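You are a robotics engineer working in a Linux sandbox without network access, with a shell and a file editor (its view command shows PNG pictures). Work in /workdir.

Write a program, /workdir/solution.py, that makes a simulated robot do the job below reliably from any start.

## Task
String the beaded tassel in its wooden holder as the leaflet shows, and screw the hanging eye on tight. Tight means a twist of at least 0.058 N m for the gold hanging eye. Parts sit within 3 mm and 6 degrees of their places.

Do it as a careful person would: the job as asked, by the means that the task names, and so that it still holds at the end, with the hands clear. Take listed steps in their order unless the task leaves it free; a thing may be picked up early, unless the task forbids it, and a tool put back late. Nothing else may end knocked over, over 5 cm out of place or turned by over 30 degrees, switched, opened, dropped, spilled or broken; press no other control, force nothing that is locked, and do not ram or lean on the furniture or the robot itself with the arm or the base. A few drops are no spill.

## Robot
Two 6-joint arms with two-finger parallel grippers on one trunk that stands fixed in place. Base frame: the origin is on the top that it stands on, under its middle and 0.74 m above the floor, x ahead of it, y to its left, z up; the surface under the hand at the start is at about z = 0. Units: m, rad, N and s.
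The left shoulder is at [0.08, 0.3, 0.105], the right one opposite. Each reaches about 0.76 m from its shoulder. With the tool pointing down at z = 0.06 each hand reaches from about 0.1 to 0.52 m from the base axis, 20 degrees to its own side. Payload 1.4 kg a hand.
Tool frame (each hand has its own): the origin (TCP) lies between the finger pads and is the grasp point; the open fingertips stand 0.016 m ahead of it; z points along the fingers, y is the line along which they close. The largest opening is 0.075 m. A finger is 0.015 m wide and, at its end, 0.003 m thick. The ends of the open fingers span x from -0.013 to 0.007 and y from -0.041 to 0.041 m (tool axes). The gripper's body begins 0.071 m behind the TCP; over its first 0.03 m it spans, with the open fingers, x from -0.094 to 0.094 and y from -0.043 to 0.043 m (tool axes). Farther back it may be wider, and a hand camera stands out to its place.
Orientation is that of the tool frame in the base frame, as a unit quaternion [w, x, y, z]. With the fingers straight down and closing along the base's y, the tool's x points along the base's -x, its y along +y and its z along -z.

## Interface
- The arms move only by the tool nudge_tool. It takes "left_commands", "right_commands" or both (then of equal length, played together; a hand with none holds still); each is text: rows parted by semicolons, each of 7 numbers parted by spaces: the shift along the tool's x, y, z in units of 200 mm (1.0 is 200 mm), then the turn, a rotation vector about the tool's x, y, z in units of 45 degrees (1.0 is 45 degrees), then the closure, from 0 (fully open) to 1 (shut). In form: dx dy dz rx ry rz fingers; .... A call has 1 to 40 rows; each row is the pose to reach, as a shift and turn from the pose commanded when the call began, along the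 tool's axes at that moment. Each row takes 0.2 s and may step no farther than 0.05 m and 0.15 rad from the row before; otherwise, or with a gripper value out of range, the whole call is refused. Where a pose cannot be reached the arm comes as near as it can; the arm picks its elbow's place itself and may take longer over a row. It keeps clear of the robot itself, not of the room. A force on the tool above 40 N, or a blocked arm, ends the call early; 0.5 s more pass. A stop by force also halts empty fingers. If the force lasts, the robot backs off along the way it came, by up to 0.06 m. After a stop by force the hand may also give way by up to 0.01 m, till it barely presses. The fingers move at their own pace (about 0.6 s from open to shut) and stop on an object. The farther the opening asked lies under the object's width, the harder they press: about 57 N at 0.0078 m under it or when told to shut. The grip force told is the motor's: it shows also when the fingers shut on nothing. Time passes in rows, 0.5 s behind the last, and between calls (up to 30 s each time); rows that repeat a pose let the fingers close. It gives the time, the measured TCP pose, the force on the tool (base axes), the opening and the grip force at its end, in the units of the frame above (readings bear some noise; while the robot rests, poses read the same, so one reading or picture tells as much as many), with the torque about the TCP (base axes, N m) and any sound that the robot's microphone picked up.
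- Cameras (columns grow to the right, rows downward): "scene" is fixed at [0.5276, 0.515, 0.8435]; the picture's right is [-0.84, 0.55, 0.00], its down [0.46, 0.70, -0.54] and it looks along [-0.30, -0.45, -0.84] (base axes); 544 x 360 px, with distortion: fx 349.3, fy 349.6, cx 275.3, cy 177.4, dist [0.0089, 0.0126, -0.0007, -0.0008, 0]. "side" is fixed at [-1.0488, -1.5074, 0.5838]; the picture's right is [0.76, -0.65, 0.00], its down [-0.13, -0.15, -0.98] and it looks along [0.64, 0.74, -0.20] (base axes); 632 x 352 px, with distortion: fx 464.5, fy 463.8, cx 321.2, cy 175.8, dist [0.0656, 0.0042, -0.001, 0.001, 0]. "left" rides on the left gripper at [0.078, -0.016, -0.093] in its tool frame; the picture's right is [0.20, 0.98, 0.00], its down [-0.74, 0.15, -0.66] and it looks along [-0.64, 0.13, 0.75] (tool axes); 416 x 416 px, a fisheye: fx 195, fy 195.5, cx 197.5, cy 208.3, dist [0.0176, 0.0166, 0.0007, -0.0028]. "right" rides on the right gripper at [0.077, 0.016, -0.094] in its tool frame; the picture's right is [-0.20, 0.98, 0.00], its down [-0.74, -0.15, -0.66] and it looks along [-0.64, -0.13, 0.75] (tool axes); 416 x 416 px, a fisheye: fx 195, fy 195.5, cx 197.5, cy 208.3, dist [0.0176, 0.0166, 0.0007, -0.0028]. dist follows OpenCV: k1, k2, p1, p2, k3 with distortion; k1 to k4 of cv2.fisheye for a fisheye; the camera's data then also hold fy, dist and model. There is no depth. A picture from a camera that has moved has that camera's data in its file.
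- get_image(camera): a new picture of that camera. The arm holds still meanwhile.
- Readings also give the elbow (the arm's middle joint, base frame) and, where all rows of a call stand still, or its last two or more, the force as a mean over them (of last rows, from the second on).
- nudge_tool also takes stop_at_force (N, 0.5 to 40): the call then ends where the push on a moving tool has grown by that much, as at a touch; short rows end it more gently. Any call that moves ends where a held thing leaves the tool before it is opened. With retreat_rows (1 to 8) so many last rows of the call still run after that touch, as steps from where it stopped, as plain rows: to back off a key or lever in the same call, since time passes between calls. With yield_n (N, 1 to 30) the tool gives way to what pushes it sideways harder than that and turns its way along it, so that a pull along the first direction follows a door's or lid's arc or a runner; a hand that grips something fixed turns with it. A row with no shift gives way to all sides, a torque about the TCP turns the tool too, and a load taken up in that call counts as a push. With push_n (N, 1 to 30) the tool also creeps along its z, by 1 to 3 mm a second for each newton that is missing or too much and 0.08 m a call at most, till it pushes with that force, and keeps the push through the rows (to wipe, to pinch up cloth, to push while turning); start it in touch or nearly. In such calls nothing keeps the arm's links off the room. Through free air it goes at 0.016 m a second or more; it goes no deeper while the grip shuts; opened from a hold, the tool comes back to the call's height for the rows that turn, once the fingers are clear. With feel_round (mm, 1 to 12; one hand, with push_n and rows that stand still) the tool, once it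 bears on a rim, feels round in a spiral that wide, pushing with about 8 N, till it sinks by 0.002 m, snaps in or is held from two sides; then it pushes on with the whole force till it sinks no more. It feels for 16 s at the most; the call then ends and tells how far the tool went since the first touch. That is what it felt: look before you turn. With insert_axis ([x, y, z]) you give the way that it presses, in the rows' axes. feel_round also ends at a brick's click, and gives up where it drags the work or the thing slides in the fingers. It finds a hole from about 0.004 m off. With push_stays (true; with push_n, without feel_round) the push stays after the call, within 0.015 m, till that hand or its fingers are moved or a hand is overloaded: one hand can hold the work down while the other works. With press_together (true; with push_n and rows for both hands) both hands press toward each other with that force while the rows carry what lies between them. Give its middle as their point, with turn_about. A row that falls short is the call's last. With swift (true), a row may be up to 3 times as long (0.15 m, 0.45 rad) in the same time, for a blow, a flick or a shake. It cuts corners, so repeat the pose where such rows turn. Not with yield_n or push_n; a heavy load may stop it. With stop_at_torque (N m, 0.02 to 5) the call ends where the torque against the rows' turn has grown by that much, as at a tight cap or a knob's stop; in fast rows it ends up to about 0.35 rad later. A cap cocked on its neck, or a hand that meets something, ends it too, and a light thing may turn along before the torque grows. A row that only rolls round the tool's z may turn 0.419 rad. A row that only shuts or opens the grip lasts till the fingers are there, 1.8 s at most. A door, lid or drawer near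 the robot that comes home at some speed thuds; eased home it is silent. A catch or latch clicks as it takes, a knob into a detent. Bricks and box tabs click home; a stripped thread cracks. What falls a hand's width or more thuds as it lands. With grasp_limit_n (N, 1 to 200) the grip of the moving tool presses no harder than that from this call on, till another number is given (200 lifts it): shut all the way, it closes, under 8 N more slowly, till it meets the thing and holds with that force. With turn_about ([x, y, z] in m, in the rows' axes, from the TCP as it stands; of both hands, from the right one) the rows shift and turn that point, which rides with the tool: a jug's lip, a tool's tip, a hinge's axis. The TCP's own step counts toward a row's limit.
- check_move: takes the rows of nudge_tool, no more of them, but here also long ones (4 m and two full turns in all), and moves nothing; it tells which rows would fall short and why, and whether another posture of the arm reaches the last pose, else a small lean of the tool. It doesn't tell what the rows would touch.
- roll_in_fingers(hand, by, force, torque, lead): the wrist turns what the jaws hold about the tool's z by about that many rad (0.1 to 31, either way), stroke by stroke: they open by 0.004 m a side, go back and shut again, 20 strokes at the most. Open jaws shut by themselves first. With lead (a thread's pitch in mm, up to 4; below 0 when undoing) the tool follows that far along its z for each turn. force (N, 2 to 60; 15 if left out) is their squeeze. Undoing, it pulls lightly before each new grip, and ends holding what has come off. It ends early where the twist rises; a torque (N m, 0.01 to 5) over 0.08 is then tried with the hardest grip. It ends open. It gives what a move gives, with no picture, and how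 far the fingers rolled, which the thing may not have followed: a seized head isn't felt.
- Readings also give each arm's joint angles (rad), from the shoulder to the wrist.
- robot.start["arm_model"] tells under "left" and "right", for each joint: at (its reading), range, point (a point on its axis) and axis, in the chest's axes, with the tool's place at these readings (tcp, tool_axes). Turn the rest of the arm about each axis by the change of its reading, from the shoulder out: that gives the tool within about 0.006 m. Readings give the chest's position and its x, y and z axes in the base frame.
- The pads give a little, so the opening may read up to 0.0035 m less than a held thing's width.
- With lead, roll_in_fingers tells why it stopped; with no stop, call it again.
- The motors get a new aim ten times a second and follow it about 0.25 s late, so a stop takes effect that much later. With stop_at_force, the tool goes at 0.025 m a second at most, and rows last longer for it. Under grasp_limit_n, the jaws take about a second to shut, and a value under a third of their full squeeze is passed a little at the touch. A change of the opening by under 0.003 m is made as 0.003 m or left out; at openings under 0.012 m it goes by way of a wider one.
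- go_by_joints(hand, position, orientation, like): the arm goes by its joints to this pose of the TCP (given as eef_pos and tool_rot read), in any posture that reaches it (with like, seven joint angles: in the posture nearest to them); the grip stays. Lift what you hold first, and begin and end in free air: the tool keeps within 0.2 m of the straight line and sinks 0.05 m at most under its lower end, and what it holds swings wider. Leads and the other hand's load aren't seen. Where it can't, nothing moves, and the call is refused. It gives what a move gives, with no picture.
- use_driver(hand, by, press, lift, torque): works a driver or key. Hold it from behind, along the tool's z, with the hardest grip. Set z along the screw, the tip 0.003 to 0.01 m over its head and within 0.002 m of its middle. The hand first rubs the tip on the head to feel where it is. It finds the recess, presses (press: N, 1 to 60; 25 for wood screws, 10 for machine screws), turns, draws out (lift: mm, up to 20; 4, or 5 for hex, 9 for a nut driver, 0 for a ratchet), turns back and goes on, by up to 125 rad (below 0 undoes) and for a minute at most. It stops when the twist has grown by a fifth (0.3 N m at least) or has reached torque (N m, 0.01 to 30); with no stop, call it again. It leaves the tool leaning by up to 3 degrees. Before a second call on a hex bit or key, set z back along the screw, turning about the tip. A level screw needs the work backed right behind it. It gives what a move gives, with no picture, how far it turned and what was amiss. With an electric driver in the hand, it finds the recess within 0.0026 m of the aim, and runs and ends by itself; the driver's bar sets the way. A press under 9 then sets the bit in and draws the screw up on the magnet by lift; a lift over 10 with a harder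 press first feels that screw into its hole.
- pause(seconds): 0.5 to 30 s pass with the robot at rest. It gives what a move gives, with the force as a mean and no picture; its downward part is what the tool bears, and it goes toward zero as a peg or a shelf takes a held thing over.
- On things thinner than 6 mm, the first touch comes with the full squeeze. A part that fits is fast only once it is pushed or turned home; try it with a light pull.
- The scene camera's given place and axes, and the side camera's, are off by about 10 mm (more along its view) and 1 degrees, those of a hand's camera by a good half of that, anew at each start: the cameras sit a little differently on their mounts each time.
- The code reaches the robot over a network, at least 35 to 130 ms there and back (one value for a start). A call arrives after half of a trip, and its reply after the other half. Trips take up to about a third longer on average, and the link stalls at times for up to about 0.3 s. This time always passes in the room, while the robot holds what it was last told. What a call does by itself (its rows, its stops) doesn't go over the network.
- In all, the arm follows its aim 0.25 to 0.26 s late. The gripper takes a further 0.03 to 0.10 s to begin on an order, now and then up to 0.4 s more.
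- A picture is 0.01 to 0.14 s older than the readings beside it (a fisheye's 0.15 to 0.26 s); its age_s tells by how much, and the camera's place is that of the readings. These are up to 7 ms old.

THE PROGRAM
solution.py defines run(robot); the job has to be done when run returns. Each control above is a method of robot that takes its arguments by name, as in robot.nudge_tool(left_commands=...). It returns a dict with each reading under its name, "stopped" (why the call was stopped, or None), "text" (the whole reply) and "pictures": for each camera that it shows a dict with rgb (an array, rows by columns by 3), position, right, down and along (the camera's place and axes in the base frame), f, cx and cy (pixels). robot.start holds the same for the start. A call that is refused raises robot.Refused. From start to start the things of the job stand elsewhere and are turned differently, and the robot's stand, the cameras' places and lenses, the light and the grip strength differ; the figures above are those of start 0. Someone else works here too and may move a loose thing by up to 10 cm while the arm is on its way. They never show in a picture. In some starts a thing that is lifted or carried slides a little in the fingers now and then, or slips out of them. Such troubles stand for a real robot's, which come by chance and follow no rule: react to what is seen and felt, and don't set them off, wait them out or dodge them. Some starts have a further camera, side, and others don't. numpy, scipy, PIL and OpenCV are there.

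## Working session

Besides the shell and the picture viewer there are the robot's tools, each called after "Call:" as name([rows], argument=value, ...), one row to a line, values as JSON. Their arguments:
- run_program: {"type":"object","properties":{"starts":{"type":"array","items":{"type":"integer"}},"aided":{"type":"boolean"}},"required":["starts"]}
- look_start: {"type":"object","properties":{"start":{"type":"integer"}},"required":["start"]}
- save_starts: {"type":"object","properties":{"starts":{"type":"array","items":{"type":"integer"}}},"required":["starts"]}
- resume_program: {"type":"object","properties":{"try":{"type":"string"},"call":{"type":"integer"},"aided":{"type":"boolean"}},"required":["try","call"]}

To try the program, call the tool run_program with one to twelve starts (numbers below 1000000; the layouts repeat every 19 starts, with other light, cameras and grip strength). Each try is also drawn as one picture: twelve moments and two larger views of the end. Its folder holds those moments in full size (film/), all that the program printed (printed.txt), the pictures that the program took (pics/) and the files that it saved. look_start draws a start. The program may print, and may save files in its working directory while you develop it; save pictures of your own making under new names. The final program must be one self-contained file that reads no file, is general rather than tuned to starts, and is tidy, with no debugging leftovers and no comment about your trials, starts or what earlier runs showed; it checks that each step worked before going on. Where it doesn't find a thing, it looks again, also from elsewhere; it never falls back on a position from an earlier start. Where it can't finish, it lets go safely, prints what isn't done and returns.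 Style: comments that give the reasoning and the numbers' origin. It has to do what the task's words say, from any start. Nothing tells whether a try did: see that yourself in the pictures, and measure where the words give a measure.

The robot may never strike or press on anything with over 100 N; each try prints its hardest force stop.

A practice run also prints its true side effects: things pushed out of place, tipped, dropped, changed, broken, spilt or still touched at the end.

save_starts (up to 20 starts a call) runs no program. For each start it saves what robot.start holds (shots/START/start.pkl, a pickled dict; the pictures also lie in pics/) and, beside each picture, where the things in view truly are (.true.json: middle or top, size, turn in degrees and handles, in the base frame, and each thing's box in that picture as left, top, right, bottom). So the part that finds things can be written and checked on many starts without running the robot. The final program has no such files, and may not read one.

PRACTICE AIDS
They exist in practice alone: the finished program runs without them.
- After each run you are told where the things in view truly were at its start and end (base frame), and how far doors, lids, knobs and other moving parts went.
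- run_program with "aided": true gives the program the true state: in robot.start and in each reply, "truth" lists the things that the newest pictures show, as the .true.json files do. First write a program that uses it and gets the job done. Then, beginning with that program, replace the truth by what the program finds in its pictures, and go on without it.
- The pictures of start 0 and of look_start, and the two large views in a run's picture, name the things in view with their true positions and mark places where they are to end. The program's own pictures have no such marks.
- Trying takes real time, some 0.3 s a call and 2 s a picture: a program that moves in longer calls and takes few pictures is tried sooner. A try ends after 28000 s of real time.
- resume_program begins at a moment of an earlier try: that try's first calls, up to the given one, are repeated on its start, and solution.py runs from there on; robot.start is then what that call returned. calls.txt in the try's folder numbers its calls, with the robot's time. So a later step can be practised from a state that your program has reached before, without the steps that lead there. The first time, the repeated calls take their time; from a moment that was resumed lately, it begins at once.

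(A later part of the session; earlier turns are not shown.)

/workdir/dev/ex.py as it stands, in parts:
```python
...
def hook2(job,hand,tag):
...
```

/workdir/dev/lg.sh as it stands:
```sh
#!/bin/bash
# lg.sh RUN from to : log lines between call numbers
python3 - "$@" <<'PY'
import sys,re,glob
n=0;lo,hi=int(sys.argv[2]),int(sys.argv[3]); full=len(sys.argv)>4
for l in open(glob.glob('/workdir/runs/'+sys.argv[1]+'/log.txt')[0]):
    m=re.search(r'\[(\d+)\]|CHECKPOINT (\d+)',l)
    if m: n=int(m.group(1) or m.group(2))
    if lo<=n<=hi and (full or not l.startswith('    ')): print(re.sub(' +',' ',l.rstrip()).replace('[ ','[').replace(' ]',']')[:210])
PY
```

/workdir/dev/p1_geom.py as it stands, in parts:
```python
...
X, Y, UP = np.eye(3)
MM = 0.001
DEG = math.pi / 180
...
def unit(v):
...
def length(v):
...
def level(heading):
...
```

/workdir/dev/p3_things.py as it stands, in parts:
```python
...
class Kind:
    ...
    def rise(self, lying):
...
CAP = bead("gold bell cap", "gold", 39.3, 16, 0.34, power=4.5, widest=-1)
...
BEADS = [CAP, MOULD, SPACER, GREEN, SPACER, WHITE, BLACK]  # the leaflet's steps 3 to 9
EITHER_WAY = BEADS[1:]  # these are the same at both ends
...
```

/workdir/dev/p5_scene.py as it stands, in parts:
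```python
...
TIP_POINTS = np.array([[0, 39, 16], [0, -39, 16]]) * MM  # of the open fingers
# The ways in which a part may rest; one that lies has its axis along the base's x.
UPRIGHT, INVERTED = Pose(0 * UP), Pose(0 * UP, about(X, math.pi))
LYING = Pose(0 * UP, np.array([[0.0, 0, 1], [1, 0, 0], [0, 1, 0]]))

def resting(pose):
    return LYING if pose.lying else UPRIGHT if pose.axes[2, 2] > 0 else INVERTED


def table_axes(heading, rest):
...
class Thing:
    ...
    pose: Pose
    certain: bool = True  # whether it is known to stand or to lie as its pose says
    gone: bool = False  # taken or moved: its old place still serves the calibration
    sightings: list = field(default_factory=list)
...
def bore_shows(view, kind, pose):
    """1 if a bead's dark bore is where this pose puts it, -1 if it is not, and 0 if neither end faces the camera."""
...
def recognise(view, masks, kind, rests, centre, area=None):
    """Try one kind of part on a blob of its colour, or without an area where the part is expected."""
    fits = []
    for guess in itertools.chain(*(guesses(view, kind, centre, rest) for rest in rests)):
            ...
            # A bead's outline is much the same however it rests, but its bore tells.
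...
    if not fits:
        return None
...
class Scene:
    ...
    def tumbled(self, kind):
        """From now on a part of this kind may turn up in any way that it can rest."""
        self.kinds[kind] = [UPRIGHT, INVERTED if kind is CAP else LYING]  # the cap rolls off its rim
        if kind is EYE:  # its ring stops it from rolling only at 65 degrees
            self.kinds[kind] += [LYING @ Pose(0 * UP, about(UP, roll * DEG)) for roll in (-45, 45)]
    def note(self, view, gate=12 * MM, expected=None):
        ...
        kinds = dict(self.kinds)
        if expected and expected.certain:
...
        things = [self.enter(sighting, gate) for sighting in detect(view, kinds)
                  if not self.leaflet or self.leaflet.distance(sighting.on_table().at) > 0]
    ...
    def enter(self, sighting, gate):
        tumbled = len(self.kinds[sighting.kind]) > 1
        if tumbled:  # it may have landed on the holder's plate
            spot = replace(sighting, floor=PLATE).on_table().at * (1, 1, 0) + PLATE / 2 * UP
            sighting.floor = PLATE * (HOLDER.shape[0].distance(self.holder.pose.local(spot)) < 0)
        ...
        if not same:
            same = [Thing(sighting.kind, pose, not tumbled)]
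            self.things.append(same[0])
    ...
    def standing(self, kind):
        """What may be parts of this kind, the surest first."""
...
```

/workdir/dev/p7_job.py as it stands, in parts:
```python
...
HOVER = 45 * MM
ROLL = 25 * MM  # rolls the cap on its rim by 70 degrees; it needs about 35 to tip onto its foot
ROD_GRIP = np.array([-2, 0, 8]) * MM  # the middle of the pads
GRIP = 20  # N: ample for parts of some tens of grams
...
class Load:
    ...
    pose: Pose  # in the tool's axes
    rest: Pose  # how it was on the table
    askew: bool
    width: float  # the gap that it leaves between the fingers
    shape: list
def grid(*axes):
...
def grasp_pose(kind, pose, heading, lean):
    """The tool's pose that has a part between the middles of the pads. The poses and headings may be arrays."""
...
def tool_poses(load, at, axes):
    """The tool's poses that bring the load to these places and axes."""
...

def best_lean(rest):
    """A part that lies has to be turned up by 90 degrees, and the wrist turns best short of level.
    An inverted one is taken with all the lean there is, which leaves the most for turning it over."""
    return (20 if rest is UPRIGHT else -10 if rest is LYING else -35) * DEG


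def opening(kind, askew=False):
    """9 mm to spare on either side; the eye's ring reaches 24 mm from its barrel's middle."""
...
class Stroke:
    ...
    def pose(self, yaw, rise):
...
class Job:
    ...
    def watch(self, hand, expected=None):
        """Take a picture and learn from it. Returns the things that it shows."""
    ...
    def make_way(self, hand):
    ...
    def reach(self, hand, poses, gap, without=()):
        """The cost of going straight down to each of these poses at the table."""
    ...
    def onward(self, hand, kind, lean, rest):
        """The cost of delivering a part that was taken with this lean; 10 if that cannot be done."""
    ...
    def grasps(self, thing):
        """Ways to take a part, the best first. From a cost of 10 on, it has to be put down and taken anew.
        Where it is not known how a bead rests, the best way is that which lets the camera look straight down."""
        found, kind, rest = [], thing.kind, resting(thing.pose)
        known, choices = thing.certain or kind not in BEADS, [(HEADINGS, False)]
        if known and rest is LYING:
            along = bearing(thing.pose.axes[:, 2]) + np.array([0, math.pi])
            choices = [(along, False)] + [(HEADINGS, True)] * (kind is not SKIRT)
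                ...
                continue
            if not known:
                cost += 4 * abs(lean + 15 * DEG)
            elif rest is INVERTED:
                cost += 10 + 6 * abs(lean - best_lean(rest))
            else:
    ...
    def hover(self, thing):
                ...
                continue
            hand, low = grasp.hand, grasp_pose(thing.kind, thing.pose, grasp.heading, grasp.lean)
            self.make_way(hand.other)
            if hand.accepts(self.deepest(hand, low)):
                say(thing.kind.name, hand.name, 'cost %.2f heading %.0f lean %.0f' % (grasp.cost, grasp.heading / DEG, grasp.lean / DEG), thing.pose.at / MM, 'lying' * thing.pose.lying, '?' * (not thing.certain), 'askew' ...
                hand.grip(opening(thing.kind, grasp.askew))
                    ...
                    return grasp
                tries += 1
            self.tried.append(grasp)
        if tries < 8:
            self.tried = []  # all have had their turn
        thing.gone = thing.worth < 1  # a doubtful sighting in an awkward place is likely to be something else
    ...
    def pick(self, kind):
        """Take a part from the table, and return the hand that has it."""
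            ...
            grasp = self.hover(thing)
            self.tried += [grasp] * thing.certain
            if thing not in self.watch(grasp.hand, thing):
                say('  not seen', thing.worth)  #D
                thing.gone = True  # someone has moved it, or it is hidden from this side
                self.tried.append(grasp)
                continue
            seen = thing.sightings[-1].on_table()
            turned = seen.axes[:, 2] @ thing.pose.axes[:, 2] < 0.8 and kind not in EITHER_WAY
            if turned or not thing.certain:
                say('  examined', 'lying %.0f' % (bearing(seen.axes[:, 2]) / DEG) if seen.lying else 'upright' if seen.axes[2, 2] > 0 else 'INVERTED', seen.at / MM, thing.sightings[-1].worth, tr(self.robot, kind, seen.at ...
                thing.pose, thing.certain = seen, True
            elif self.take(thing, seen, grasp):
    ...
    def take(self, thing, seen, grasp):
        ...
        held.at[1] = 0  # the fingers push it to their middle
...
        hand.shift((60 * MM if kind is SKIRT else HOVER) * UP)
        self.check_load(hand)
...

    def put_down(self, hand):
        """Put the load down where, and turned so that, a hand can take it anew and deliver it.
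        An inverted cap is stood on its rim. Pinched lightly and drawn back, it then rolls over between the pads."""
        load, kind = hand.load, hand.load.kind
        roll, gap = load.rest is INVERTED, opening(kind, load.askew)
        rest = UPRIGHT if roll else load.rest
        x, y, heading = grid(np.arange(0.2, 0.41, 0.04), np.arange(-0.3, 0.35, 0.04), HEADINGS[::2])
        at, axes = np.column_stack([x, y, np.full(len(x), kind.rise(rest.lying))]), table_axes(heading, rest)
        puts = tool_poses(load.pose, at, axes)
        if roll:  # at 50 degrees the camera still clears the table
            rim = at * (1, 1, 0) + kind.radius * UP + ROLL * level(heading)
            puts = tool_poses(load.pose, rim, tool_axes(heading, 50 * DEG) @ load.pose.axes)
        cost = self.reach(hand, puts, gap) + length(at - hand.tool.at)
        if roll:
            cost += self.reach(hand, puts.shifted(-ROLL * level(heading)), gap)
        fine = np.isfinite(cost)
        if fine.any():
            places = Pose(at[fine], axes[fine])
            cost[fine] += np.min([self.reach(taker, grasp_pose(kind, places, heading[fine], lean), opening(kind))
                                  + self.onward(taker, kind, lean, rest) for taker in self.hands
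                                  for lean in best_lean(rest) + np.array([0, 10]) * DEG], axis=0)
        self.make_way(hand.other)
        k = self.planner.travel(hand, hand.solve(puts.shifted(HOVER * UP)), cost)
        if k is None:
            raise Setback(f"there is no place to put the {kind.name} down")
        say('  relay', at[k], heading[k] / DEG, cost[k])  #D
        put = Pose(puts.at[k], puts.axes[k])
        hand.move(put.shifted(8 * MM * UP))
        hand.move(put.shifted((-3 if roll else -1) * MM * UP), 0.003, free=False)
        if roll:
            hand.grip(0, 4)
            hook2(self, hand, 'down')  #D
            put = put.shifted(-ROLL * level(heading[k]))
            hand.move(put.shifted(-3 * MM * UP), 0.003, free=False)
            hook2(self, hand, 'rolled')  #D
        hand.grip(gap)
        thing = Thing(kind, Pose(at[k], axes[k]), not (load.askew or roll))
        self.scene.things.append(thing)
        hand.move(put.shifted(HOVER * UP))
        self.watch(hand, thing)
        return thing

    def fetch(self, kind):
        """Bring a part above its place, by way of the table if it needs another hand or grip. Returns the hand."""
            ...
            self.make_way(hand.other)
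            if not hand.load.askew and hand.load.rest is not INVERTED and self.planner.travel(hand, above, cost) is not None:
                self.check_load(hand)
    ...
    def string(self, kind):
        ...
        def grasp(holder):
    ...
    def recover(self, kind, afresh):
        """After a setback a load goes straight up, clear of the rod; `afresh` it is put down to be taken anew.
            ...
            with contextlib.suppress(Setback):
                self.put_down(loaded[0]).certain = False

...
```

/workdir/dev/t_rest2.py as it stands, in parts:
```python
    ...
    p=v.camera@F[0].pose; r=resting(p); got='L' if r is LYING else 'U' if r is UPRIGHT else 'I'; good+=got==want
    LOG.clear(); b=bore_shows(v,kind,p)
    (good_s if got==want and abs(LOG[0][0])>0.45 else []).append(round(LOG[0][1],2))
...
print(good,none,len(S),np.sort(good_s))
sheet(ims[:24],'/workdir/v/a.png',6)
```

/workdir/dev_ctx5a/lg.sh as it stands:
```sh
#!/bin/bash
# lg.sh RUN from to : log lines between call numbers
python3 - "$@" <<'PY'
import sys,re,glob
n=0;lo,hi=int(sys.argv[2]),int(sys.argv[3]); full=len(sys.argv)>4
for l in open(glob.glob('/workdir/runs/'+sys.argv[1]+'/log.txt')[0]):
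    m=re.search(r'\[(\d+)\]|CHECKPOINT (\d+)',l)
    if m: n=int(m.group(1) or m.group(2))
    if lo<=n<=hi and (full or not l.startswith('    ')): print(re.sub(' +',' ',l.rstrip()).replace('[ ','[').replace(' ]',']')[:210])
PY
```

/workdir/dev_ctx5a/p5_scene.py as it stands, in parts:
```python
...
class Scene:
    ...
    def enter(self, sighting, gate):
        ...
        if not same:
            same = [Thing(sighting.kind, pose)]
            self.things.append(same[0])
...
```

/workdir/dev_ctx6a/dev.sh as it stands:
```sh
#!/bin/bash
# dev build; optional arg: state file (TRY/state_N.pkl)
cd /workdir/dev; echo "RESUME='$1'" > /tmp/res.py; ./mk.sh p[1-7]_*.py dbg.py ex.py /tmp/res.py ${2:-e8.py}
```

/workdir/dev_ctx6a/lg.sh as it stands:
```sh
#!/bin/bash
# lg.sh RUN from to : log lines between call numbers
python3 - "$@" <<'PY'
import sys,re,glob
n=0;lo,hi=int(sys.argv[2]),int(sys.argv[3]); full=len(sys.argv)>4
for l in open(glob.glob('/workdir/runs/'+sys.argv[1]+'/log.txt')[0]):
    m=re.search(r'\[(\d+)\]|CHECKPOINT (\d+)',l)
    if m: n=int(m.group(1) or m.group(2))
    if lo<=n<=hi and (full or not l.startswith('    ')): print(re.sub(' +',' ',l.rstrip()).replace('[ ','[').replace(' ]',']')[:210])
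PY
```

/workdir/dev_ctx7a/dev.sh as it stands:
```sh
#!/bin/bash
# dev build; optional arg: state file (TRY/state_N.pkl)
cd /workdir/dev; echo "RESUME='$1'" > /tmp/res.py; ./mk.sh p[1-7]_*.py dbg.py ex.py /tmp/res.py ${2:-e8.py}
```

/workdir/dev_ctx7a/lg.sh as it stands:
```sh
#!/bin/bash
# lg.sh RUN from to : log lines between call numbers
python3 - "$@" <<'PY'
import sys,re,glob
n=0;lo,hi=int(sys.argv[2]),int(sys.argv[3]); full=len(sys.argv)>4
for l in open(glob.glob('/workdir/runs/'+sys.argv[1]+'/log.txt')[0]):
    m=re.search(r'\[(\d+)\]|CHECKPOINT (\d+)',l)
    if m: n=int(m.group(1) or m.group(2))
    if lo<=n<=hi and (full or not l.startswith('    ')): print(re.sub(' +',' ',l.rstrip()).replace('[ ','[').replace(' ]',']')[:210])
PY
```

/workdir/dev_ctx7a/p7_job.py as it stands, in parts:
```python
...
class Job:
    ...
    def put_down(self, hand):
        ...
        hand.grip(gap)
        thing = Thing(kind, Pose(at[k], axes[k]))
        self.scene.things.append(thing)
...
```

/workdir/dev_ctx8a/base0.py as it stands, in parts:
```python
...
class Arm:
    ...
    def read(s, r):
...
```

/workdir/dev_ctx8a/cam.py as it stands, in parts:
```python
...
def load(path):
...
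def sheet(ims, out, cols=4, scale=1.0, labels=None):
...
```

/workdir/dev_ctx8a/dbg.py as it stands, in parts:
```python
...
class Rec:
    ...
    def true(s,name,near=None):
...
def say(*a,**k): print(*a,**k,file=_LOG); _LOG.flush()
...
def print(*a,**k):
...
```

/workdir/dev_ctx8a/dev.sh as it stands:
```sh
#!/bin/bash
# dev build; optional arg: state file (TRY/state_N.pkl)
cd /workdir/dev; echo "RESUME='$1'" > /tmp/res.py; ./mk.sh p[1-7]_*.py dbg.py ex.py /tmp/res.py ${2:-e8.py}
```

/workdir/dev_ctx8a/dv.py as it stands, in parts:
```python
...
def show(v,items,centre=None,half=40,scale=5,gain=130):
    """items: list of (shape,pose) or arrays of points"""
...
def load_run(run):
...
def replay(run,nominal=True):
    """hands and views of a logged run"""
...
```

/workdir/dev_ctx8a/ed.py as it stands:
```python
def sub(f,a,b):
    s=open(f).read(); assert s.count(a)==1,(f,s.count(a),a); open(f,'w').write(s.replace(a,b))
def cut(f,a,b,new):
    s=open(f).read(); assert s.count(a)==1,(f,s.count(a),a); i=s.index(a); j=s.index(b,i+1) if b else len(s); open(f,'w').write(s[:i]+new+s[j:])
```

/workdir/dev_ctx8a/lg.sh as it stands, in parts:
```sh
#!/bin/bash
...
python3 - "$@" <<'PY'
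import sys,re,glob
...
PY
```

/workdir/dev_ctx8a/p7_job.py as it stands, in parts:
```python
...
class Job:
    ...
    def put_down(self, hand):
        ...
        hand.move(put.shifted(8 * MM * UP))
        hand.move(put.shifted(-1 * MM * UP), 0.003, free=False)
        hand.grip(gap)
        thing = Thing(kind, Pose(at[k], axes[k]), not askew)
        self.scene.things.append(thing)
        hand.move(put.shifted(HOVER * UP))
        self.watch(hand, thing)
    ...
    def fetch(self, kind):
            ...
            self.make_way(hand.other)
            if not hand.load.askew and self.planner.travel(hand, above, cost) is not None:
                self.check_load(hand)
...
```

```bash
cd /workdir/dev; cat > /tmp/e.py <<'E'
from ed import *
f='p5_scene.py'
sub(f,"    certain: bool = True  # whether it is known to stand or to lie as its pose says\n","")
sub(f,'''        if expected and expected.certain:
            kinds[expected.kind] = [rest for rest in kinds[expected.kind] if resting(rest) is resting(expected.pose)]
''','''        if expected:
            kinds[expected.kind] = sorted(kinds[expected.kind], key=lambda rest: rest is not resting(expected.pose))
''')
sub(f,'''        tumbled = len(self.kinds[sighting.kind]) > 1
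        if tumbled:  # it may have landed on the holder's plate
''','''        if len(self.kinds[sighting.kind]) > 1:  # it has tumbled, and may have landed on the holder's plate
''')
sub(f,"Thing(sighting.kind, pose, not tumbled)","Thing(sighting.kind, pose)")
sub(f,'''    """Try one kind of part on a blob of its colour, or without an area where the part is expected."""''','''    """Try one kind of part on a blob of its colour, or without an area where the part is expected.
    Where the picture leaves it open how the part rests, the first of the `rests` is taken."""''')
sub(f,'''            fits.append((score + 0.2 * (kind in BEADS and bore_shows(view, kind, fit.pose)), score, fit, full))
''','''            bore = kind in BEADS and bore_shows(view, kind, fit.pose)
            fits.append((score + 0.2 * bore + 0.08 * (resting(guess) is rests[0]), score, fit, full))
''')
f='p7_job.py'
sub(f,'''From a cost of 10 on, it has to be put down and taken anew.
        Where it is not known how a bead rests, the best way is that which lets the camera look straight down."""''','''From a cost of 10 on, it has to be put down and taken anew."""''')
sub(f,'''        known, choices = thing.certain or kind not in BEADS, [(HEADINGS, False)]
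        if known and rest is LYING:
''','''        choices = [(HEADINGS, False)]
        if rest is LYING:
''')
sub(f,'''            if not known:
                cost += 4 * abs(lean + 15 * DEG)
            elif rest is INVERTED:
''','''            if rest is INVERTED:
''')
sub(f,"'lying' * thing.pose.lying, '?' * (not thing.certain),","'lying' * thing.pose.lying, 'INVERTED' * (resting(thing.pose) is INVERTED),")
sub(f,'''            hand, low = grasp.hand, grasp_pose(thing.kind, thing.pose, grasp.heading, grasp.lean)
''','''            self.tried.append(grasp)
            hand, low = grasp.hand, grasp_pose(thing.kind, thing.pose, grasp.heading, grasp.lean)
''')
sub(f,'''                tries += 1
            self.tried.append(grasp)
''','''                tries += 1
''')
sub(f,"            self.tried += [grasp] * thing.certain\n","")
sub(f,'''hidden from this side
                self.tried.append(grasp)
''','''hidden from this side
''')
sub(f,'''            turned = seen.axes[:, 2] @ thing.pose.axes[:, 2] < 0.8 and kind not in EITHER_WAY
            if turned or not thing.certain:
''','''            agreement = seen.axes[:, 2] @ thing.pose.axes[:, 2]
            if (abs(agreement) if kind in EITHER_WAY else agreement) < 0.8:  # it needs another grasp
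''')
sub(f,"thing.pose, thing.certain = seen, True","thing.pose = seen")
sub(f,"Thing(kind, Pose(at[k], axes[k]), not (load.askew or roll))","Thing(kind, Pose(at[k], axes[k]))")
sub(f,'''        self.watch(hand, thing)
        return thing
''','''        self.watch(hand, thing)
''')
sub(f,"self.put_down(loaded[0]).certain = False","self.put_down(loaded[0])")
E
PYTHONPATH=.:$PYTHONPATH python3 /tmp/e.py; grep -n certain p*.py; sed -i 's/LOG.clear(); b=bore_shows(v,kind,p)/LOG[:]=[(0.5,0)]; b=bore_shows(v,kind,p)/' t_rest2.py; PYTHONPATH=.:$PYTHONPATH python3 t_rest2.py | cut -c1-100
cat > e11.py <<'E'
# practice only: the cap has fallen since the checkpoint
def hook(job):
    for hand in job.hands: hand.read(job.robot.start); hand.rest()
    for th in job.scene.standing(CAP): th.gone=True
    job.scene.tumbled(CAP); job.robot.truth=job.robot.start.get('truth')
    job.recover(CAP,False)
    global BEADS
    steps=job.steps; n=len(steps()); Job.steps=lambda s: steps() if len(steps())==n else []
    def once(self):
        for k in range(4):
            try: self.string(CAP); break
            except Setback as e: print('Setback',e); self.recover(CAP,False)
    Job.assemble=once
E
./dev.sh 045_start6/state_68.pkl e11.py
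```

```text
1 199 red cord mould 49 T U w 0.91 d 0.18 facing 0.50 contrast 0.00
1 208 red cord mould 49 T L w 0.97 d 0.16 facing 0.50 contrast 0.00
4 181 gold bell cap 180 NONE d 0.34
5 156 gold bell cap 180 I I w 0.60 d 0.39 facing 0.50 contrast 0.00
5 160 gold bell cap 180 I U w 0.36 d 0.39 facing 0.50 contrast 0.00
7 610 white bead 86 NONE d 0.18
8 102 gold bell cap 0 NONE d 0.32
64 3 70 [0 0 0 0 0 0 0 0 0 0 0 0 0 0 0 0 0 0 0 0 0 0 0 0 0 0 0 0 0 0 0 0 0 0 0 0 0 0 0 0 0 0 0 0 0 0
```

Call:
resume_program(try="045_start6", call=89, aided=true)

```text
start 6: the program ran to its end; ended at 959 s after 620 calls; force stops 0; side effects: none; picture: runs/046_start6/film.png
truly, at the start (base frame, m): red tassel skirt middle [0.368, -0.008, 0.099], turned 8.0 degrees; gold bell cap middle [0.088, 0.069, 0.008], turned -179.0 degrees; red cord mould middle [0.326, -0.122, 0.012], turned 7.0 degrees; gold spacer ring middle [0.247, 0.178, 0.005], turned -180.0 degrees; green bead middle [0.401, 0.125, 0.011], turned 27.0 degrees; gold spacer ring middle [0.432, 0.438, 0.005], turned 158.0 degrees; white bead middle [0.484, -0.02, 0.009], turned 43.0 degrees; black bead middle [0.263, 0.073, 0.008], turned -79.0 degrees; gold hanging eye middle [0.178, -0.162, 0.009], turned 66.0 degrees; beaded tassel leaflet middle [0.582, 0.284, 0.133], turned -88.0 degrees
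truly, at the end (base frame, m): red tassel skirt middle [0.317, 0.15, 0.107], turned 44.0 degrees; gold bell cap middle [0.316, 0.151, 0.094], turned 6.0 degrees; red cord mould middle [0.326, -0.122, 0.012], turned 7.0 degrees; gold spacer ring middle [0.247, 0.178, 0.005], turned -180.0 degrees; green bead middle [0.401, 0.125, 0.011], turned 27.0 degrees; gold spacer ring middle [0.432, 0.438, 0.005], turned 158.0 degrees; white bead middle [0.484, -0.02, 0.009], turned 43.0 degrees; black bead middle [0.264, 0.074, 0.008], turned -79.0 degrees; gold hanging eye middle [0.178, -0.162, 0.009], turned 66.0 degrees; beaded tassel leaflet middle [0.582, 0.284, 0.133], turned -88.0 degrees
Setback no hand can bring the gold bell cap to the holder
The tassel is strung and its eye is tight.
```

```bash
cd /workdir; dev/lg.sh 046_start6 0 700 | cut -c1-180 | head -90; tail -30 runs/046_start6/printed.txt | head -5
```

```text
gold bell cap right cost 11.67 heading -30 lean -35 [146.04 75.12 8.] INVERTED
 seen-map [-0.25 0.25 0.] miss [-0.3 -0. -3.18] [-0.2 -1.2 4.3] gap 39.0
 load [44] 1.00/0.78 [0.31 -0.19 1.6] gap 0.0 TRUE [0.141, 0.07, 0.049] tilt 180 yaw -126.0 expected [143.03 72.99 49.65]
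 relay [0.4 0.02 0.01] 40.0 2.497914427704825
gold bell cap left cost 0.10 heading -40 lean 25 [400. 20. 8.]
 not seen 0.8705711579692232
gold bell cap left cost 11.65 heading -140 lean -35 [416.35 27.27 8.] INVERTED
 seen-map [2.42 2.36 0.] miss [0.1 0.73 -3.67] [-1.2 1.7 1.5] gap 38.4
 load [80] 1.00/0.74 [-1.54 -1.58 0.96] gap -0.3 TRUE [0.414, 0.025, 0.048] tilt 180 yaw -65.0 expected [419.41 28.84 48.96]
 relay [0.28 -0.06 0.01] -59.99999999999999 1.6123808404529498
gold bell cap right cost 11.48 heading 130 lean -35 [290.62 -75.24 8.] INVERTED
 seen-map [0.44 0.61 0.] miss [0.1 -0.24 -2.54] [-0.1 4.4 2.7] gap 38.4
 load [110] 1.00/0.74 [0.5 -0.75 -0.16] gap 0.0 TRUE [0.286, -0.076, 0.052] tilt 180 yaw 8.0 expected [290.74 -73.61 52.12]
 relay [0.36 -0.02 0.01] 40.0 2.6124227368117086
gold bell cap right cost 11.65 heading -60 lean -35 [373.18 -9.92 8.] INVERTED
 seen-map [0.84 -0.18 0.] miss [-0.09 0.22 -1.43] [-0.1 -0.4 1.9] gap 38.1
 load [136] 1.00/0.77 [-0.19 -0.05 -0.15] gap 0.0 TRUE [0.37, -0.014, 0.05] tilt 180 yaw -74.0 expected [375.12 -9.41 50.95]
 relay [0.4 0.02 0.01] 40.0 2.326656371139747
Setback no hand can bring the gold bell cap to the holder
gold bell cap left cost 0.22 heading -30 lean 20 [402.79 29.48 8.]
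 not seen 0.5684068950928715
gold bell cap right cost 0.98 heading 30 lean 45 [409.16 26.91 8.]
 not seen 0.8648485165207558
gold bell cap left cost 0.83 heading 10 lean 25 [408.46 23.86 8.]
 not seen 0.4191521625317906
gold bell cap left cost 1.15 heading 30 lean 25 [408.28 28.19 8.]
 seen-map [0.69 0.7 0.] miss [-0.13 0.41 0.72] [2.4 -1.8 0.5] gap 0.0
gold bell cap left cost 0.74 heading -120 lean 25 [383.55 -4.3 8.]
 seen-map [-0.66 -1.36 0.] miss [-1.72 0.11 0.08] [2.6 -2. 0.3] gap 38.1
 load [586] 0.85/0.75 [-0.33 -1.6 0.31] gap 0.0 TRUE [0.377, -0.008, 0.052] tilt 0 yaw -86.0 expected [381.82 -6.04 52.22]
 load [590] 0.96/0.73 [2.03 -0.98 -0.05] gap 0.0 TRUE [0.314, 0.152, 0.228] tilt 1 yaw 4.0 expected [318.75 155.98 227.37]
 watcher 60 55 0.09 across 0.99
 way [2.82 -1.97 -16.09] slid [-0.37 -0. -1.45] TRUE [0.313, 0.153, 0.228] tilt 0 yaw 4.0
 way [-0.12 -0.46 -7.76] slid [-0.18 -0.16 -1.65] TRUE [0.316, 0.151, 0.219] tilt 0 yaw 4.0
 way [-0.62 0.19 11.73] slid [-0.44 -0.22 -1.29] TRUE [0.317, 0.151, 0.202] tilt 1 yaw 4.0
 inserted [1.6 -1.4 1.3] [-0.62 0.19 11.73]
 inspect [610] l gold_bell_cap 0.85/1.00 last 0.81/1.00 bare 0.25 [0.3 0.77 -0.05] [0.3 0.29] TRUE [0.316, 0.151, 0.094] tilt 0 yaw 6.0
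 inspect [611] r gold_bell_cap 0.96/1.00 last 0.93/1.00 bare 0.22 [3.9 -0. 0.01] [0.62 -0.33] TRUE [0.316, 0.151, 0.094] tilt 0 yaw 6.0
The tassel is strung and its eye is tight.
Setback no hand can bring the gold bell cap to the holder
The tassel is strung and its eye is tight.
```

```bash
cd /workdir; grep "down\|rolled" runs/046_start6/log.txt | sed 's/  */ /g' | cut -c1-180; cd dev; cat > t_x.py <<'E'
from dv import *
d,H,V=replay('046_start6',False)
print([(v.n,v.hand.name[0],round(v.e['gap']*1e3)) for v in V[:30]])
ims=[]
for v in V[:34]:
    if v.e['gap']<0.06 and v.tool.at[2]<0.09 and abs(v.tool.axes[2,2])<0.75:
        im=show(v,[],centre=v.tool([0,0,0.02]),half=70,scale=2); cv2.putText(im,'%d'%v.n,(2,14),0,0.5,(255,255,0)); ims.append(im)
sheet(ims[:12],'/workdir/v/a.png',6)
E
PYTHONPATH=.:$PYTHONPATH python3 t_x.py
```

```text
 down TRUE [0.413, 0.03, 0.021] tilt 94 yaw -51.0 [410.77 28.96 22.72] [-0.5 0.4 1.9] 39.0 6.8
 rolled TRUE [0.395, 0.014, 0.02] tilt 94 yaw -51.0 [392.04 12.84 22.24] [ 2.5 1.3 -0.7] 39.0 6.8
 down TRUE [0.286, -0.08, 0.019] tilt 99 yaw 28.0 [285.96 -72.22 22.99] [-1.4 -0.7 1.7] 37.8 7.9
 rolled TRUE [0.276, -0.058, 0.018] tilt 98 yaw 26.0 [276.46 -49.6 21.98] [ 0.5 -2.1 -0.3] 36.8 1.3
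 down TRUE [0.373, -0.006, 0.018] tilt 103 yaw -54.0 [372.2 -8.59 22.74] [ 0. -0.1 2. ] 36.8 5.8
 rolled TRUE [0.357, -0.024, 0.018] tilt 102 yaw -55.0 [355.64 -25.58 22.86] [2.3 1.4 0. ] 36.8 6.0
 down TRUE [0.416, 0.032, 0.019] tilt 98 yaw -21.0 [413.69 30.66 23.94] [-0.5 -1. 1.4] 38.4 6.9
 rolled TRUE [0.394, 0.017, 0.019] tilt 91 yaw -48.0 [392. 15.41 22.09] [ 1.9 1.8 -0.2] 36.8 4.9
[(6, 'l', 75), (13, 'l', 75), (18, 'l', 75), (23, 'l', 75), (28, 'l', 75), (37, 'r', 57), (44, 'r', 39), (52, 'r', 39), (55, 'r', 39), (58, 'r', 57), (67, 'l', 59), (73, 'l', 59), (80, 'l', 38), (88, 'l', 38), (91, 'l', 37), (94, 'l', 57), (103, 'r', 57), (110, 'r', 38), (118, 'r', 37), (121, 'r', 37), (124, 'r', 57), (130, 'r', 57), (136, 'r', 38), (144, 'r', 38), (147, 'r', 37), (150, 'r', 57), (156, 'r', 75), (164, 'l', 75), (169, 'l', 75), (177, 'r', 75)]
```

```bash
cd /workdir/dev; cat > /tmp/e.py <<'E'
from ed import *
f='p7_job.py'
sub(f,'''        hand.move(put.shifted((-3 if roll else -1) * MM * UP), 0.003, free=False)
        if roll:
            hand.grip(0, 4)
''','''        hand.move(put.shifted(-1 * MM * UP), 0.003, free=False)
        if roll:
            hand.grip(0, 3)
            hand.move(put.shifted(-9 * MM * UP), 0.003, free=False)
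''')
sub(f,"hand.move(put.shifted(-3 * MM * UP), 0.003, free=False)","hand.move(put.shifted(-9 * MM * UP), 0.003, free=False)")
E
PYTHONPATH=.:$PYTHONPATH python3 /tmp/e.py
cat > e11.py <<'E'
# practice only: the cap has fallen since the checkpoint
def hook(job):
    for hand in job.hands: hand.read(job.robot.start); hand.rest()
    for th in job.scene.standing(CAP): th.gone=True
    job.scene.tumbled(CAP); job.robot.truth=job.robot.start.get('truth')
    job.recover(CAP,False)
    def once(self):
        for k in range(4):
            try:
                hand=self.pick(CAP)
                if hand.load.rest is not INVERTED: break
                self.put_down(hand)
            except Setback as e: print('Setback',e); self.recover(CAP,False)
    Job.assemble=once; Job.withdraw=lambda s:None
E
./dev.sh 045_start6/state_68.pkl e11.py
```

```text
(no output)
```

Call:
resume_program(try="045_start6", call=89, aided=true)

```text
start 6: the program ran to its end; ended at 1293 s after 877 calls; force stops 0; side effects: none; picture: runs/047_start6/film.png
truly, at the start (base frame, m): red tassel skirt middle [0.368, -0.008, 0.099], turned 8.0 degrees; gold bell cap middle [0.088, 0.069, 0.008], turned -179.0 degrees; red cord mould middle [0.326, -0.122, 0.012], turned 7.0 degrees; gold spacer ring middle [0.247, 0.178, 0.005], turned -180.0 degrees; green bead middle [0.401, 0.125, 0.011], turned 27.0 degrees; gold spacer ring middle [0.432, 0.438, 0.005], turned 158.0 degrees; white bead middle [0.484, -0.02, 0.009], turned 43.0 degrees; black bead middle [0.263, 0.073, 0.008], turned -79.0 degrees; gold hanging eye middle [0.178, -0.162, 0.009], turned 66.0 degrees; beaded tassel leaflet middle [0.582, 0.284, 0.133], turned -88.0 degrees
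truly, at the end (base frame, m): red tassel skirt middle [0.317, 0.15, 0.107], turned 44.0 degrees; gold bell cap middle [0.408, 0.024, 0.019], turned 20.0 degrees; red cord mould middle [0.326, -0.122, 0.012], turned 7.0 degrees; gold spacer ring middle [0.247, 0.178, 0.005], turned -180.0 degrees; green bead middle [0.401, 0.125, 0.011], turned 27.0 degrees; gold spacer ring middle [0.432, 0.438, 0.005], turned 158.0 degrees; white bead middle [0.484, -0.02, 0.009], turned 43.0 degrees; black bead middle [0.263, 0.073, 0.008], turned -79.0 degrees; gold hanging eye middle [0.178, -0.162, 0.009], turned 66.0 degrees; beaded tassel leaflet middle [0.582, 0.284, 0.133], turned -88.0 degrees
   [47] STOP stopped in row 1 (left hand): the held thing left the tool; the commanded pose is now the measured one
Setback the gold bell cap slipped out of the left hand
   [344] STOP stopped in row 1 (left hand): the held thing left the tool; the commanded pose is now the measured one
Setback the left arm stopped: stopped in row 1 (left hand): the held thing left the tool; the commanded pose is now the measured one
Setback the gold bell cap could not be taken
Not done: stringing the gold bell cap; stringing the red cord mould; stringing the gold spacer ring; stringing the green bead; stringing the gold spacer ring; stringing the white bead; stringing the black bead; setting the eye on
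```

```bash
cd /workdir; sed 's/  */ /g' runs/047_start6/log.txt | cut -c1-160 | head -50
```

```text
gold bell cap left cost 11.64 heading -10 lean -30 [145.95 75.46 8. ] INVERTED 
 seen-map [-0.28 0.24 -0. ] miss [ 1.27 -0.72 -4.76] [ 1.8 -0.4 2.7] gap 36.5
 load [44] 1.00/0.69 [1.27 0.17 1.05] gap 0.6 TRUE [0.142, 0.074, 0.01] tilt 177 yaw -121.0 expected [146.34 75.46 51.78]
 [47] STOP stopped in row 1 (left hand): the held thing left the tool; the commanded pose is now the measured one
Setback the gold bell cap slipped out of the left hand
gold bell cap left cost 0.11 heading -70 lean 25 [147.1 78.49 8. ] 
 examined INVERTED [145.99 76.82 8. ] 0.6929956932640293 TRUE [0.144, 0.075, 0.008] tilt 180 yaw -111.0
gold bell cap right cost 11.73 heading -40 lean -35 [145.99 76.82 8. ] INVERTED 
 seen-map [-0.3 -0.08 0. ] miss [ 0.33 -0.04 -2.87] [-0.1 -1.1 5.7] gap 36.5
 load [77] 1.00/0.70 [ 0.22 -0.15 1.61] gap 0.0 TRUE [0.141, 0.071, 0.049] tilt 180 yaw -107.0 expected [143.47 74.42 49.47]
 relay [0.4 0.02 0.01] 40.0 2.7363288205052427
 down TRUE [0.414, 0.033, 0.019] tilt 94 yaw -49.0 [412.04 30.31 19.08] [-0.5 -1.1 3.7] 36.8 5.9
 rolled TRUE [0.398, 0.018, 0.019] tilt 92 yaw -49.0 [395.96 16.03 19.29] [ 2.4 1.7 -0.2] 36.8 6.6
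gold bell cap left cost 0.11 heading -40 lean 25 [404.92 28.81 8. ] 
 not seen 0.5747644765963488
gold bell cap left cost 0.20 heading -30 lean 20 [413.18 25.95 8. ] 
 not seen 0.43396054227675135
gold bell cap right cost 0.98 heading 40 lean 45 [413.15 30.75 8. ] 
 not seen 0.47691836290470857
gold bell cap left cost 0.86 heading 20 lean 25 [412.2 25.55 8. ] 
 [344] STOP stopped in row 1 (left hand): the held thing left the tool; the commanded pose is now the measured one
Setback the left arm stopped: stopped in row 1 (left hand): the held thing left the tool; the commanded pose is now the measured one
gold bell cap right cost 1.10 heading 20 lean 45 [413.28 27.48 8. ] 
 not seen 0.8219931760173433
gold bell cap left cost 11.98 heading -160 lean -35 [418.14 18.66 8. ] INVERTED 
 not seen 0.4112344122794952
gold bell cap left cost 0.27 heading -20 lean 25 [415.36 15.68 8. ] 
 not seen 0.4338046726375789
gold bell cap left cost 0.11 heading -40 lean 25 [420.14 11.77 8. ] 
 not seen 0.4440127719728509
gold bell cap left cost 1.14 heading 40 lean 25 [416.1 36.38 8. ] 
 not seen 0.6853174624490976
gold bell cap left cost 1.07 heading 30 lean 20 [415.9 32.65 8. ] 
 not seen 0.493950415748617
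gold bell cap left cost 0.37 heading -50 lean 30 [421.15 9.89 8. ] 
 not seen 0.4073094576163375
gold bell cap left cost 0.53 heading -70 lean 20 [415.9 14.27 8. ] 
 seen-map [ 2.8 -4.25 0. ] miss [-0.58 0.44 1.36] [ 1.9 -0.3 0.6] gap 34.9
Setback the gold bell cap could not be taken
Not done: stringing the gold bell cap; stringing the red cord mould; stringing the gold spacer ring; stringing the green bead; stringing the gold spacer ring; s
```

```bash
cd /workdir/dev; cat > t_x.py <<'E'
from dv import *
d=load_run('047_start6'); print([(e['n'],e['cam'],round(e['gap']*1e3)) for e in d['log'][:22]])
E
PYTHONPATH=.:$PYTHONPATH python3 t_x.py; sed -n 166,182p ../runs/047_start6/calls.txt | tr '\n' ';'
cat > e11.py <<'E'
def hook(job):
    for hand in job.hands: hand.read(job.robot.start); hand.rest(); hand.mount=None
    job.robot.truth=job.robot.start.get('truth')
    def once(self):
        hand=min(job.hands,key=lambda h:h.gap); hand.closure=1.0
        ahead=unit(np.cross(hand.tool.axes[:,1],UP)); ahead*=np.sign(ahead@hand.tool.axes[:,2]); base=hand.tool
        hook2(job,hand,'start')
        for F,depth in ((1,6),(1,12),(1,18),(1,25)):
            hand.grip(0,F)
            hand.move(base.shifted(-depth*MM*UP),0.003,free=False); hook2(job,hand,'down %s %s'%(F,depth))
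            hand.move(base.shifted(-depth*MM*UP-25*MM*ahead),0.003,free=False); hook2(job,hand,'rolled')
            if job.robot.true('cap')['tilt']<70: break
            hand.move(base.shifted(5*MM*UP-25*MM*ahead),0.003,free=False); hand.move(base.shifted(5*MM*UP),0.003,free=False)
        hand.grip(0.057); hand.shift(0.04*UP); hook2(job,hand,'end')
    Job.assemble=once; Job.withdraw=lambda s:None
E
./dev.sh "" e11.py
```

```text
[(6, 'left', 75), (13, 'left', 75), (18, 'left', 75), (23, 'left', 75), (28, 'left', 75), (34, 'left', 59), (44, 'left', 37), (53, 'left', 75), (61, 'left', 56), (70, 'right', 57), (77, 'right', 36), (86, 'right', 37), (89, 'right', 37), (92, 'right', 58), (100, 'left', 75), (105, 'left', 75), (113, 'right', 75), (118, 'right', 75), (123, 'right', 75), (128, 'right', 75), (137, 'left', 56), (145, 'right', 75)]
166 250.2 s get_image;167 251.2 s check_move;168 251.5 s check_move;169 257.3 s nudge_tool;170 258.7 s nudge_tool;171 260.2 s nudge_tool;172 261.4 s nudge_tool;173 262.8 s nudge_tool;174 262.9 s get_image;175 263.1 s get_image;176 265.9 s nudge_tool;177 266.0 s get_image;178 266.2 s get_image;179 267.6 s nudge_tool;180 269.4 s nudge_tool;181 269.6 s get_image;182 269.9 s check_move;
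```

Call:
resume_program(try="047_start6", call=171, aided=true)

```text
start 6: the program crashed; ended at 274 s after 11 calls; force stops 0; side effects: tassel cap is still touched; picture: runs/048_start6/film.png
truly, at the start (base frame, m): red tassel skirt middle [0.368, -0.008, 0.099], turned 8.0 degrees; gold bell cap middle [0.088, 0.069, 0.008], turned -179.0 degrees; red cord mould middle [0.326, -0.122, 0.012], turned 7.0 degrees; gold spacer ring middle [0.247, 0.178, 0.005], turned -180.0 degrees; green bead middle [0.401, 0.125, 0.011], turned 27.0 degrees; gold spacer ring middle [0.432, 0.438, 0.005], turned 158.0 degrees; white bead middle [0.484, -0.02, 0.009], turned 43.0 degrees; black bead middle [0.263, 0.073, 0.008], turned -79.0 degrees; gold hanging eye middle [0.178, -0.162, 0.009], turned 66.0 degrees; beaded tassel leaflet middle [0.582, 0.284, 0.133], turned -88.0 degrees
truly, at the end (base frame, m): red tassel skirt middle [0.317, 0.15, 0.107], turned 44.0 degrees; gold bell cap middle [0.393, 0.014, 0.02], turned -58.0 degrees; red cord mould middle [0.326, -0.122, 0.012], turned 7.0 degrees; gold spacer ring middle [0.247, 0.178, 0.005], turned -180.0 degrees; green bead middle [0.401, 0.125, 0.011], turned 27.0 degrees; gold spacer ring middle [0.432, 0.438, 0.005], turned 158.0 degrees; white bead middle [0.484, -0.02, 0.009], turned 43.0 degrees; black bead middle [0.263, 0.073, 0.008], turned -79.0 degrees; gold hanging eye middle [0.178, -0.162, 0.009], turned 66.0 degrees; beaded tassel leaflet middle [0.582, 0.284, 0.133], turned -88.0 degrees
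   [9] STOP stopped in row 10 (right hand): the held thing left the tool; the commanded pose is now the measured one
Traceback (most recent call last):
  File "solution.py", line 1893, in run
    job.assemble()
    ~~~~~~~~~~~~^^
  File "solution.py", line 1989, in once
    hand.move(base.shifted(-depth*MM*UP-25*MM*ahead),0.003,free=False); hook2(job,hand,'rolled')
    ~~~~~~~~~^^^^^^^^^^^^^^^^^^^^^^^^^^^^^^^^^^^^^^^^^^^^^^^^^^^^^^^^^
  File "solution.py", line 675, in move
    self.drive(self.solve(Pose(start.at + share * shift, turn(share * spin) @ start.axes)), free=free)
    ~~~~~~~~~~^^^^^^^^^^^^^^^^^^^^^^^^^^^^^^^^^^^^^^^^^^^^^^^^^^^^^^^^^^^^^^^^^^^^^^^^^^^^^^^^^^^^^^^^
  File "solution.py", line 1960, in _logged_drive
    _drive(self,path,closure,free); e.update(q1=self.q,l1=self.links,aim=self.arm.inverse(self.aim.at,self.aim.axes),w=self.weight(self.q)); DRIVES.append(e)
    ~~~~~~^^^^^^^^^^^^^^^^^^^^^^^^
  File "solution.py", line 655, in drive
    self.send(poses + poses[-1:], closure)
    ~~~~~~~~~^^^^^^^^^^^^^^^^^^^^^^^^^^^^^
  File "solution.py", line 632, in send
    raise Setback(f"the {self.name} arm stopped: {stopped}")
<run_path>.Setback: the right arm stopped: stopped in row 10 (right hand): the held thing left the tool; the commanded pose is now the measured one
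```

```bash
cd /workdir; sed 's/  */ /g' runs/048_start6/log.txt | cut -c1-160 | head -50
```

```text
 start TRUE [0.412, 0.032, 0.022] tilt 94 yaw -49.0 [407.08 18.54 6.35] [-0.2 0.8 0.1] 38.699999999999996 18.6
 down 1 6 TRUE [0.413, 0.033, 0.02] tilt 96 yaw -49.0 [407.71 19.4 3.72] [-0.9 0. 3. ] 39.0 4.9
 [9] STOP stopped in row 10 (right hand): the held thing left the tool; the commanded pose is now the measured one
```

```bash
cd /workdir; cd dev; cat > /tmp/e.py <<'E'
from ed import *
f='p5_scene.py'
cut(f,'# The ways in which a part may rest','def resting(','''# The ways in which a part may rest. One that lies has its axis along the base's x. So has an inverted one,
# once it is tipped up by 90 degrees about its own x.
UPRIGHT = Pose(0 * UP)
LYING = Pose(0 * UP, np.column_stack([Y, UP, X]))
INVERTED = Pose(0 * UP, np.column_stack([-Y, -X, -UP]))


''')
sub(f,"self.kinds[kind] = [UPRIGHT, INVERTED if kind is CAP else LYING]  # the cap rolls off its rim\n","self.kinds[kind] = [UPRIGHT, LYING] + [INVERTED] * (kind is CAP)\n")
f='p7_job.py'
sub(f,"ROLL = 25 * MM  # rolls the cap on its rim by 70 degrees; it needs about 35 to tip onto its foot\n","")
cut(f,'def best_lean(','def opening(','''def best_lean(rest):
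    """A part that lies has to be turned up by 90 degrees, and the wrist turns best short of level. An inverted one
    is first stood on its rim: near the table the hand can just lean from 45 degrees to -45 for that."""
    return (20 if rest is UPRIGHT else -10 if rest is LYING else 45) * DEG


''')
sub(f,"cost += 10 + 6 * abs(lean - best_lean(rest))","cost += 10 if np.isclose(lean, best_lean(rest)) else 20")
sub(f,"    rest: Pose  # how it was on the table\n    askew: bool\n","    rest: Pose  # how it would be put down\n    askew: bool  # whether it has to be\n")
sub(f,'''        hand.load = Load(kind, held, resting(seen), grasp.askew, hand.gap, kind.shape)
''','''        rest = LYING if resting(seen) is INVERTED and grasp.cost < 20 else resting(seen)
        hand.load = Load(kind, held, rest, grasp.askew or resting(seen) is INVERTED, hand.gap, kind.shape)
''')
cut(f,'    def put_down(','    def fetch(','''    def put_down(self, hand):
        """Put the load down where, and turned so that, a hand can take it anew and deliver it."""
        kind, rest = hand.load.kind, hand.load.rest
        gap = opening(kind, hand.load.askew)
        x, y, heading = grid(np.arange(0.2, 0.41, 0.04), np.arange(-0.3, 0.35, 0.04), HEADINGS[::2])
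        at, axes = np.column_stack([x, y, np.full(len(x), kind.rise(rest.lying))]), table_axes(heading, rest)
        puts = tool_poses(hand.load.pose, at, axes)
        cost = self.reach(hand, puts, gap) + length(at - hand.tool.at)
        fine = np.isfinite(cost)
        if fine.any():
            places = Pose(at[fine], axes[fine])
            cost[fine] += np.min([self.reach(taker, grasp_pose(kind, places, heading[fine], lean), opening(kind))
                                  + self.onward(taker, kind, lean, rest) for taker in self.hands
                                  for lean in best_lean(rest) + np.array([0, 10]) * DEG], axis=0)
        self.make_way(hand.other)
        k = self.planner.travel(hand, hand.solve(puts.shifted(HOVER * UP)), cost)
        if k is None:
            raise Setback(f"there is no place to put the {kind.name} down")
        say('  relay', at[k], heading[k] / DEG, cost[k])  #D
        put = Pose(puts.at[k], puts.axes[k])
        hand.move(put.shifted(8 * MM * UP))
        hand.move(put.shifted(-1 * MM * UP), 0.003, free=False)
        hook2(self, hand, 'down') if kind is CAP else 0  #D
        hand.grip(gap)
        thing = Thing(kind, Pose(at[k], axes[k]))
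        self.scene.things.append(thing)
        hand.move(put.shifted(HOVER * UP))
        self.watch(hand, thing)
        hook2(self, hand, 'left') if kind is CAP else 0  #D

''')
sub(f,"not hand.load.askew and hand.load.rest is not INVERTED and self.planner","not hand.load.askew and self.planner")
E
PYTHONPATH=.:$PYTHONPATH python3 /tmp/e.py
cat > e11.py <<'E'
# practice only: the cap has fallen since the checkpoint
def hook(job):
    for hand in job.hands: hand.read(job.robot.start); hand.rest()
    for th in job.scene.standing(CAP): th.gone=True
    job.scene.tumbled(CAP); job.robot.truth=job.robot.start.get('truth')
    job.recover(CAP,False)
    def once(self):
        for k in range(2):
            try: self.string(CAP); break
            except Setback as e: print('Setback',e); self.recover(CAP,False)
    Job.assemble=once; Job.withdraw=lambda s:None
E
./dev.sh 045_start6/state_68.pkl e11.py
```

```text
(no output)
```

Call:
resume_program(try="045_start6", call=89, aided=true)

```text
start 6: the program ran to its end; ended at 283 s after 100 calls; force stops 0; side effects: none; picture: runs/049_start6/film.png
truly, at the start (base frame, m): red tassel skirt middle [0.368, -0.008, 0.099], turned 8.0 degrees; gold bell cap middle [0.088, 0.069, 0.008], turned -179.0 degrees; red cord mould middle [0.326, -0.122, 0.012], turned 7.0 degrees; gold spacer ring middle [0.247, 0.178, 0.005], turned -180.0 degrees; green bead middle [0.401, 0.125, 0.011], turned 27.0 degrees; gold spacer ring middle [0.432, 0.438, 0.005], turned 158.0 degrees; white bead middle [0.484, -0.02, 0.009], turned 43.0 degrees; black bead middle [0.263, 0.073, 0.008], turned -79.0 degrees; gold hanging eye middle [0.178, -0.162, 0.009], turned 66.0 degrees; beaded tassel leaflet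 middle [0.582, 0.284, 0.133], turned -88.0 degrees
truly, at the end (base frame, m): red tassel skirt middle [0.317, 0.15, 0.107], turned 44.0 degrees; gold bell cap middle [0.317, 0.15, 0.094], turned 168.0 degrees; red cord mould middle [0.326, -0.122, 0.012], turned 7.0 degrees; gold spacer ring middle [0.247, 0.178, 0.005], turned -180.0 degrees; green bead middle [0.401, 0.125, 0.011], turned 27.0 degrees; gold spacer ring middle [0.432, 0.438, 0.005], turned 158.0 degrees; white bead middle [0.484, -0.02, 0.009], turned 43.0 degrees; black bead middle [0.263, 0.073, 0.008], turned -79.0 degrees; beaded tassel leaflet middle [0.582, 0.284, 0.133], turned -88.0 degrees
Not done: stringing the red cord mould; stringing the gold spacer ring; stringing the green bead; stringing the gold spacer ring; stringing the white bead; stringing the black bead; setting the eye on
```

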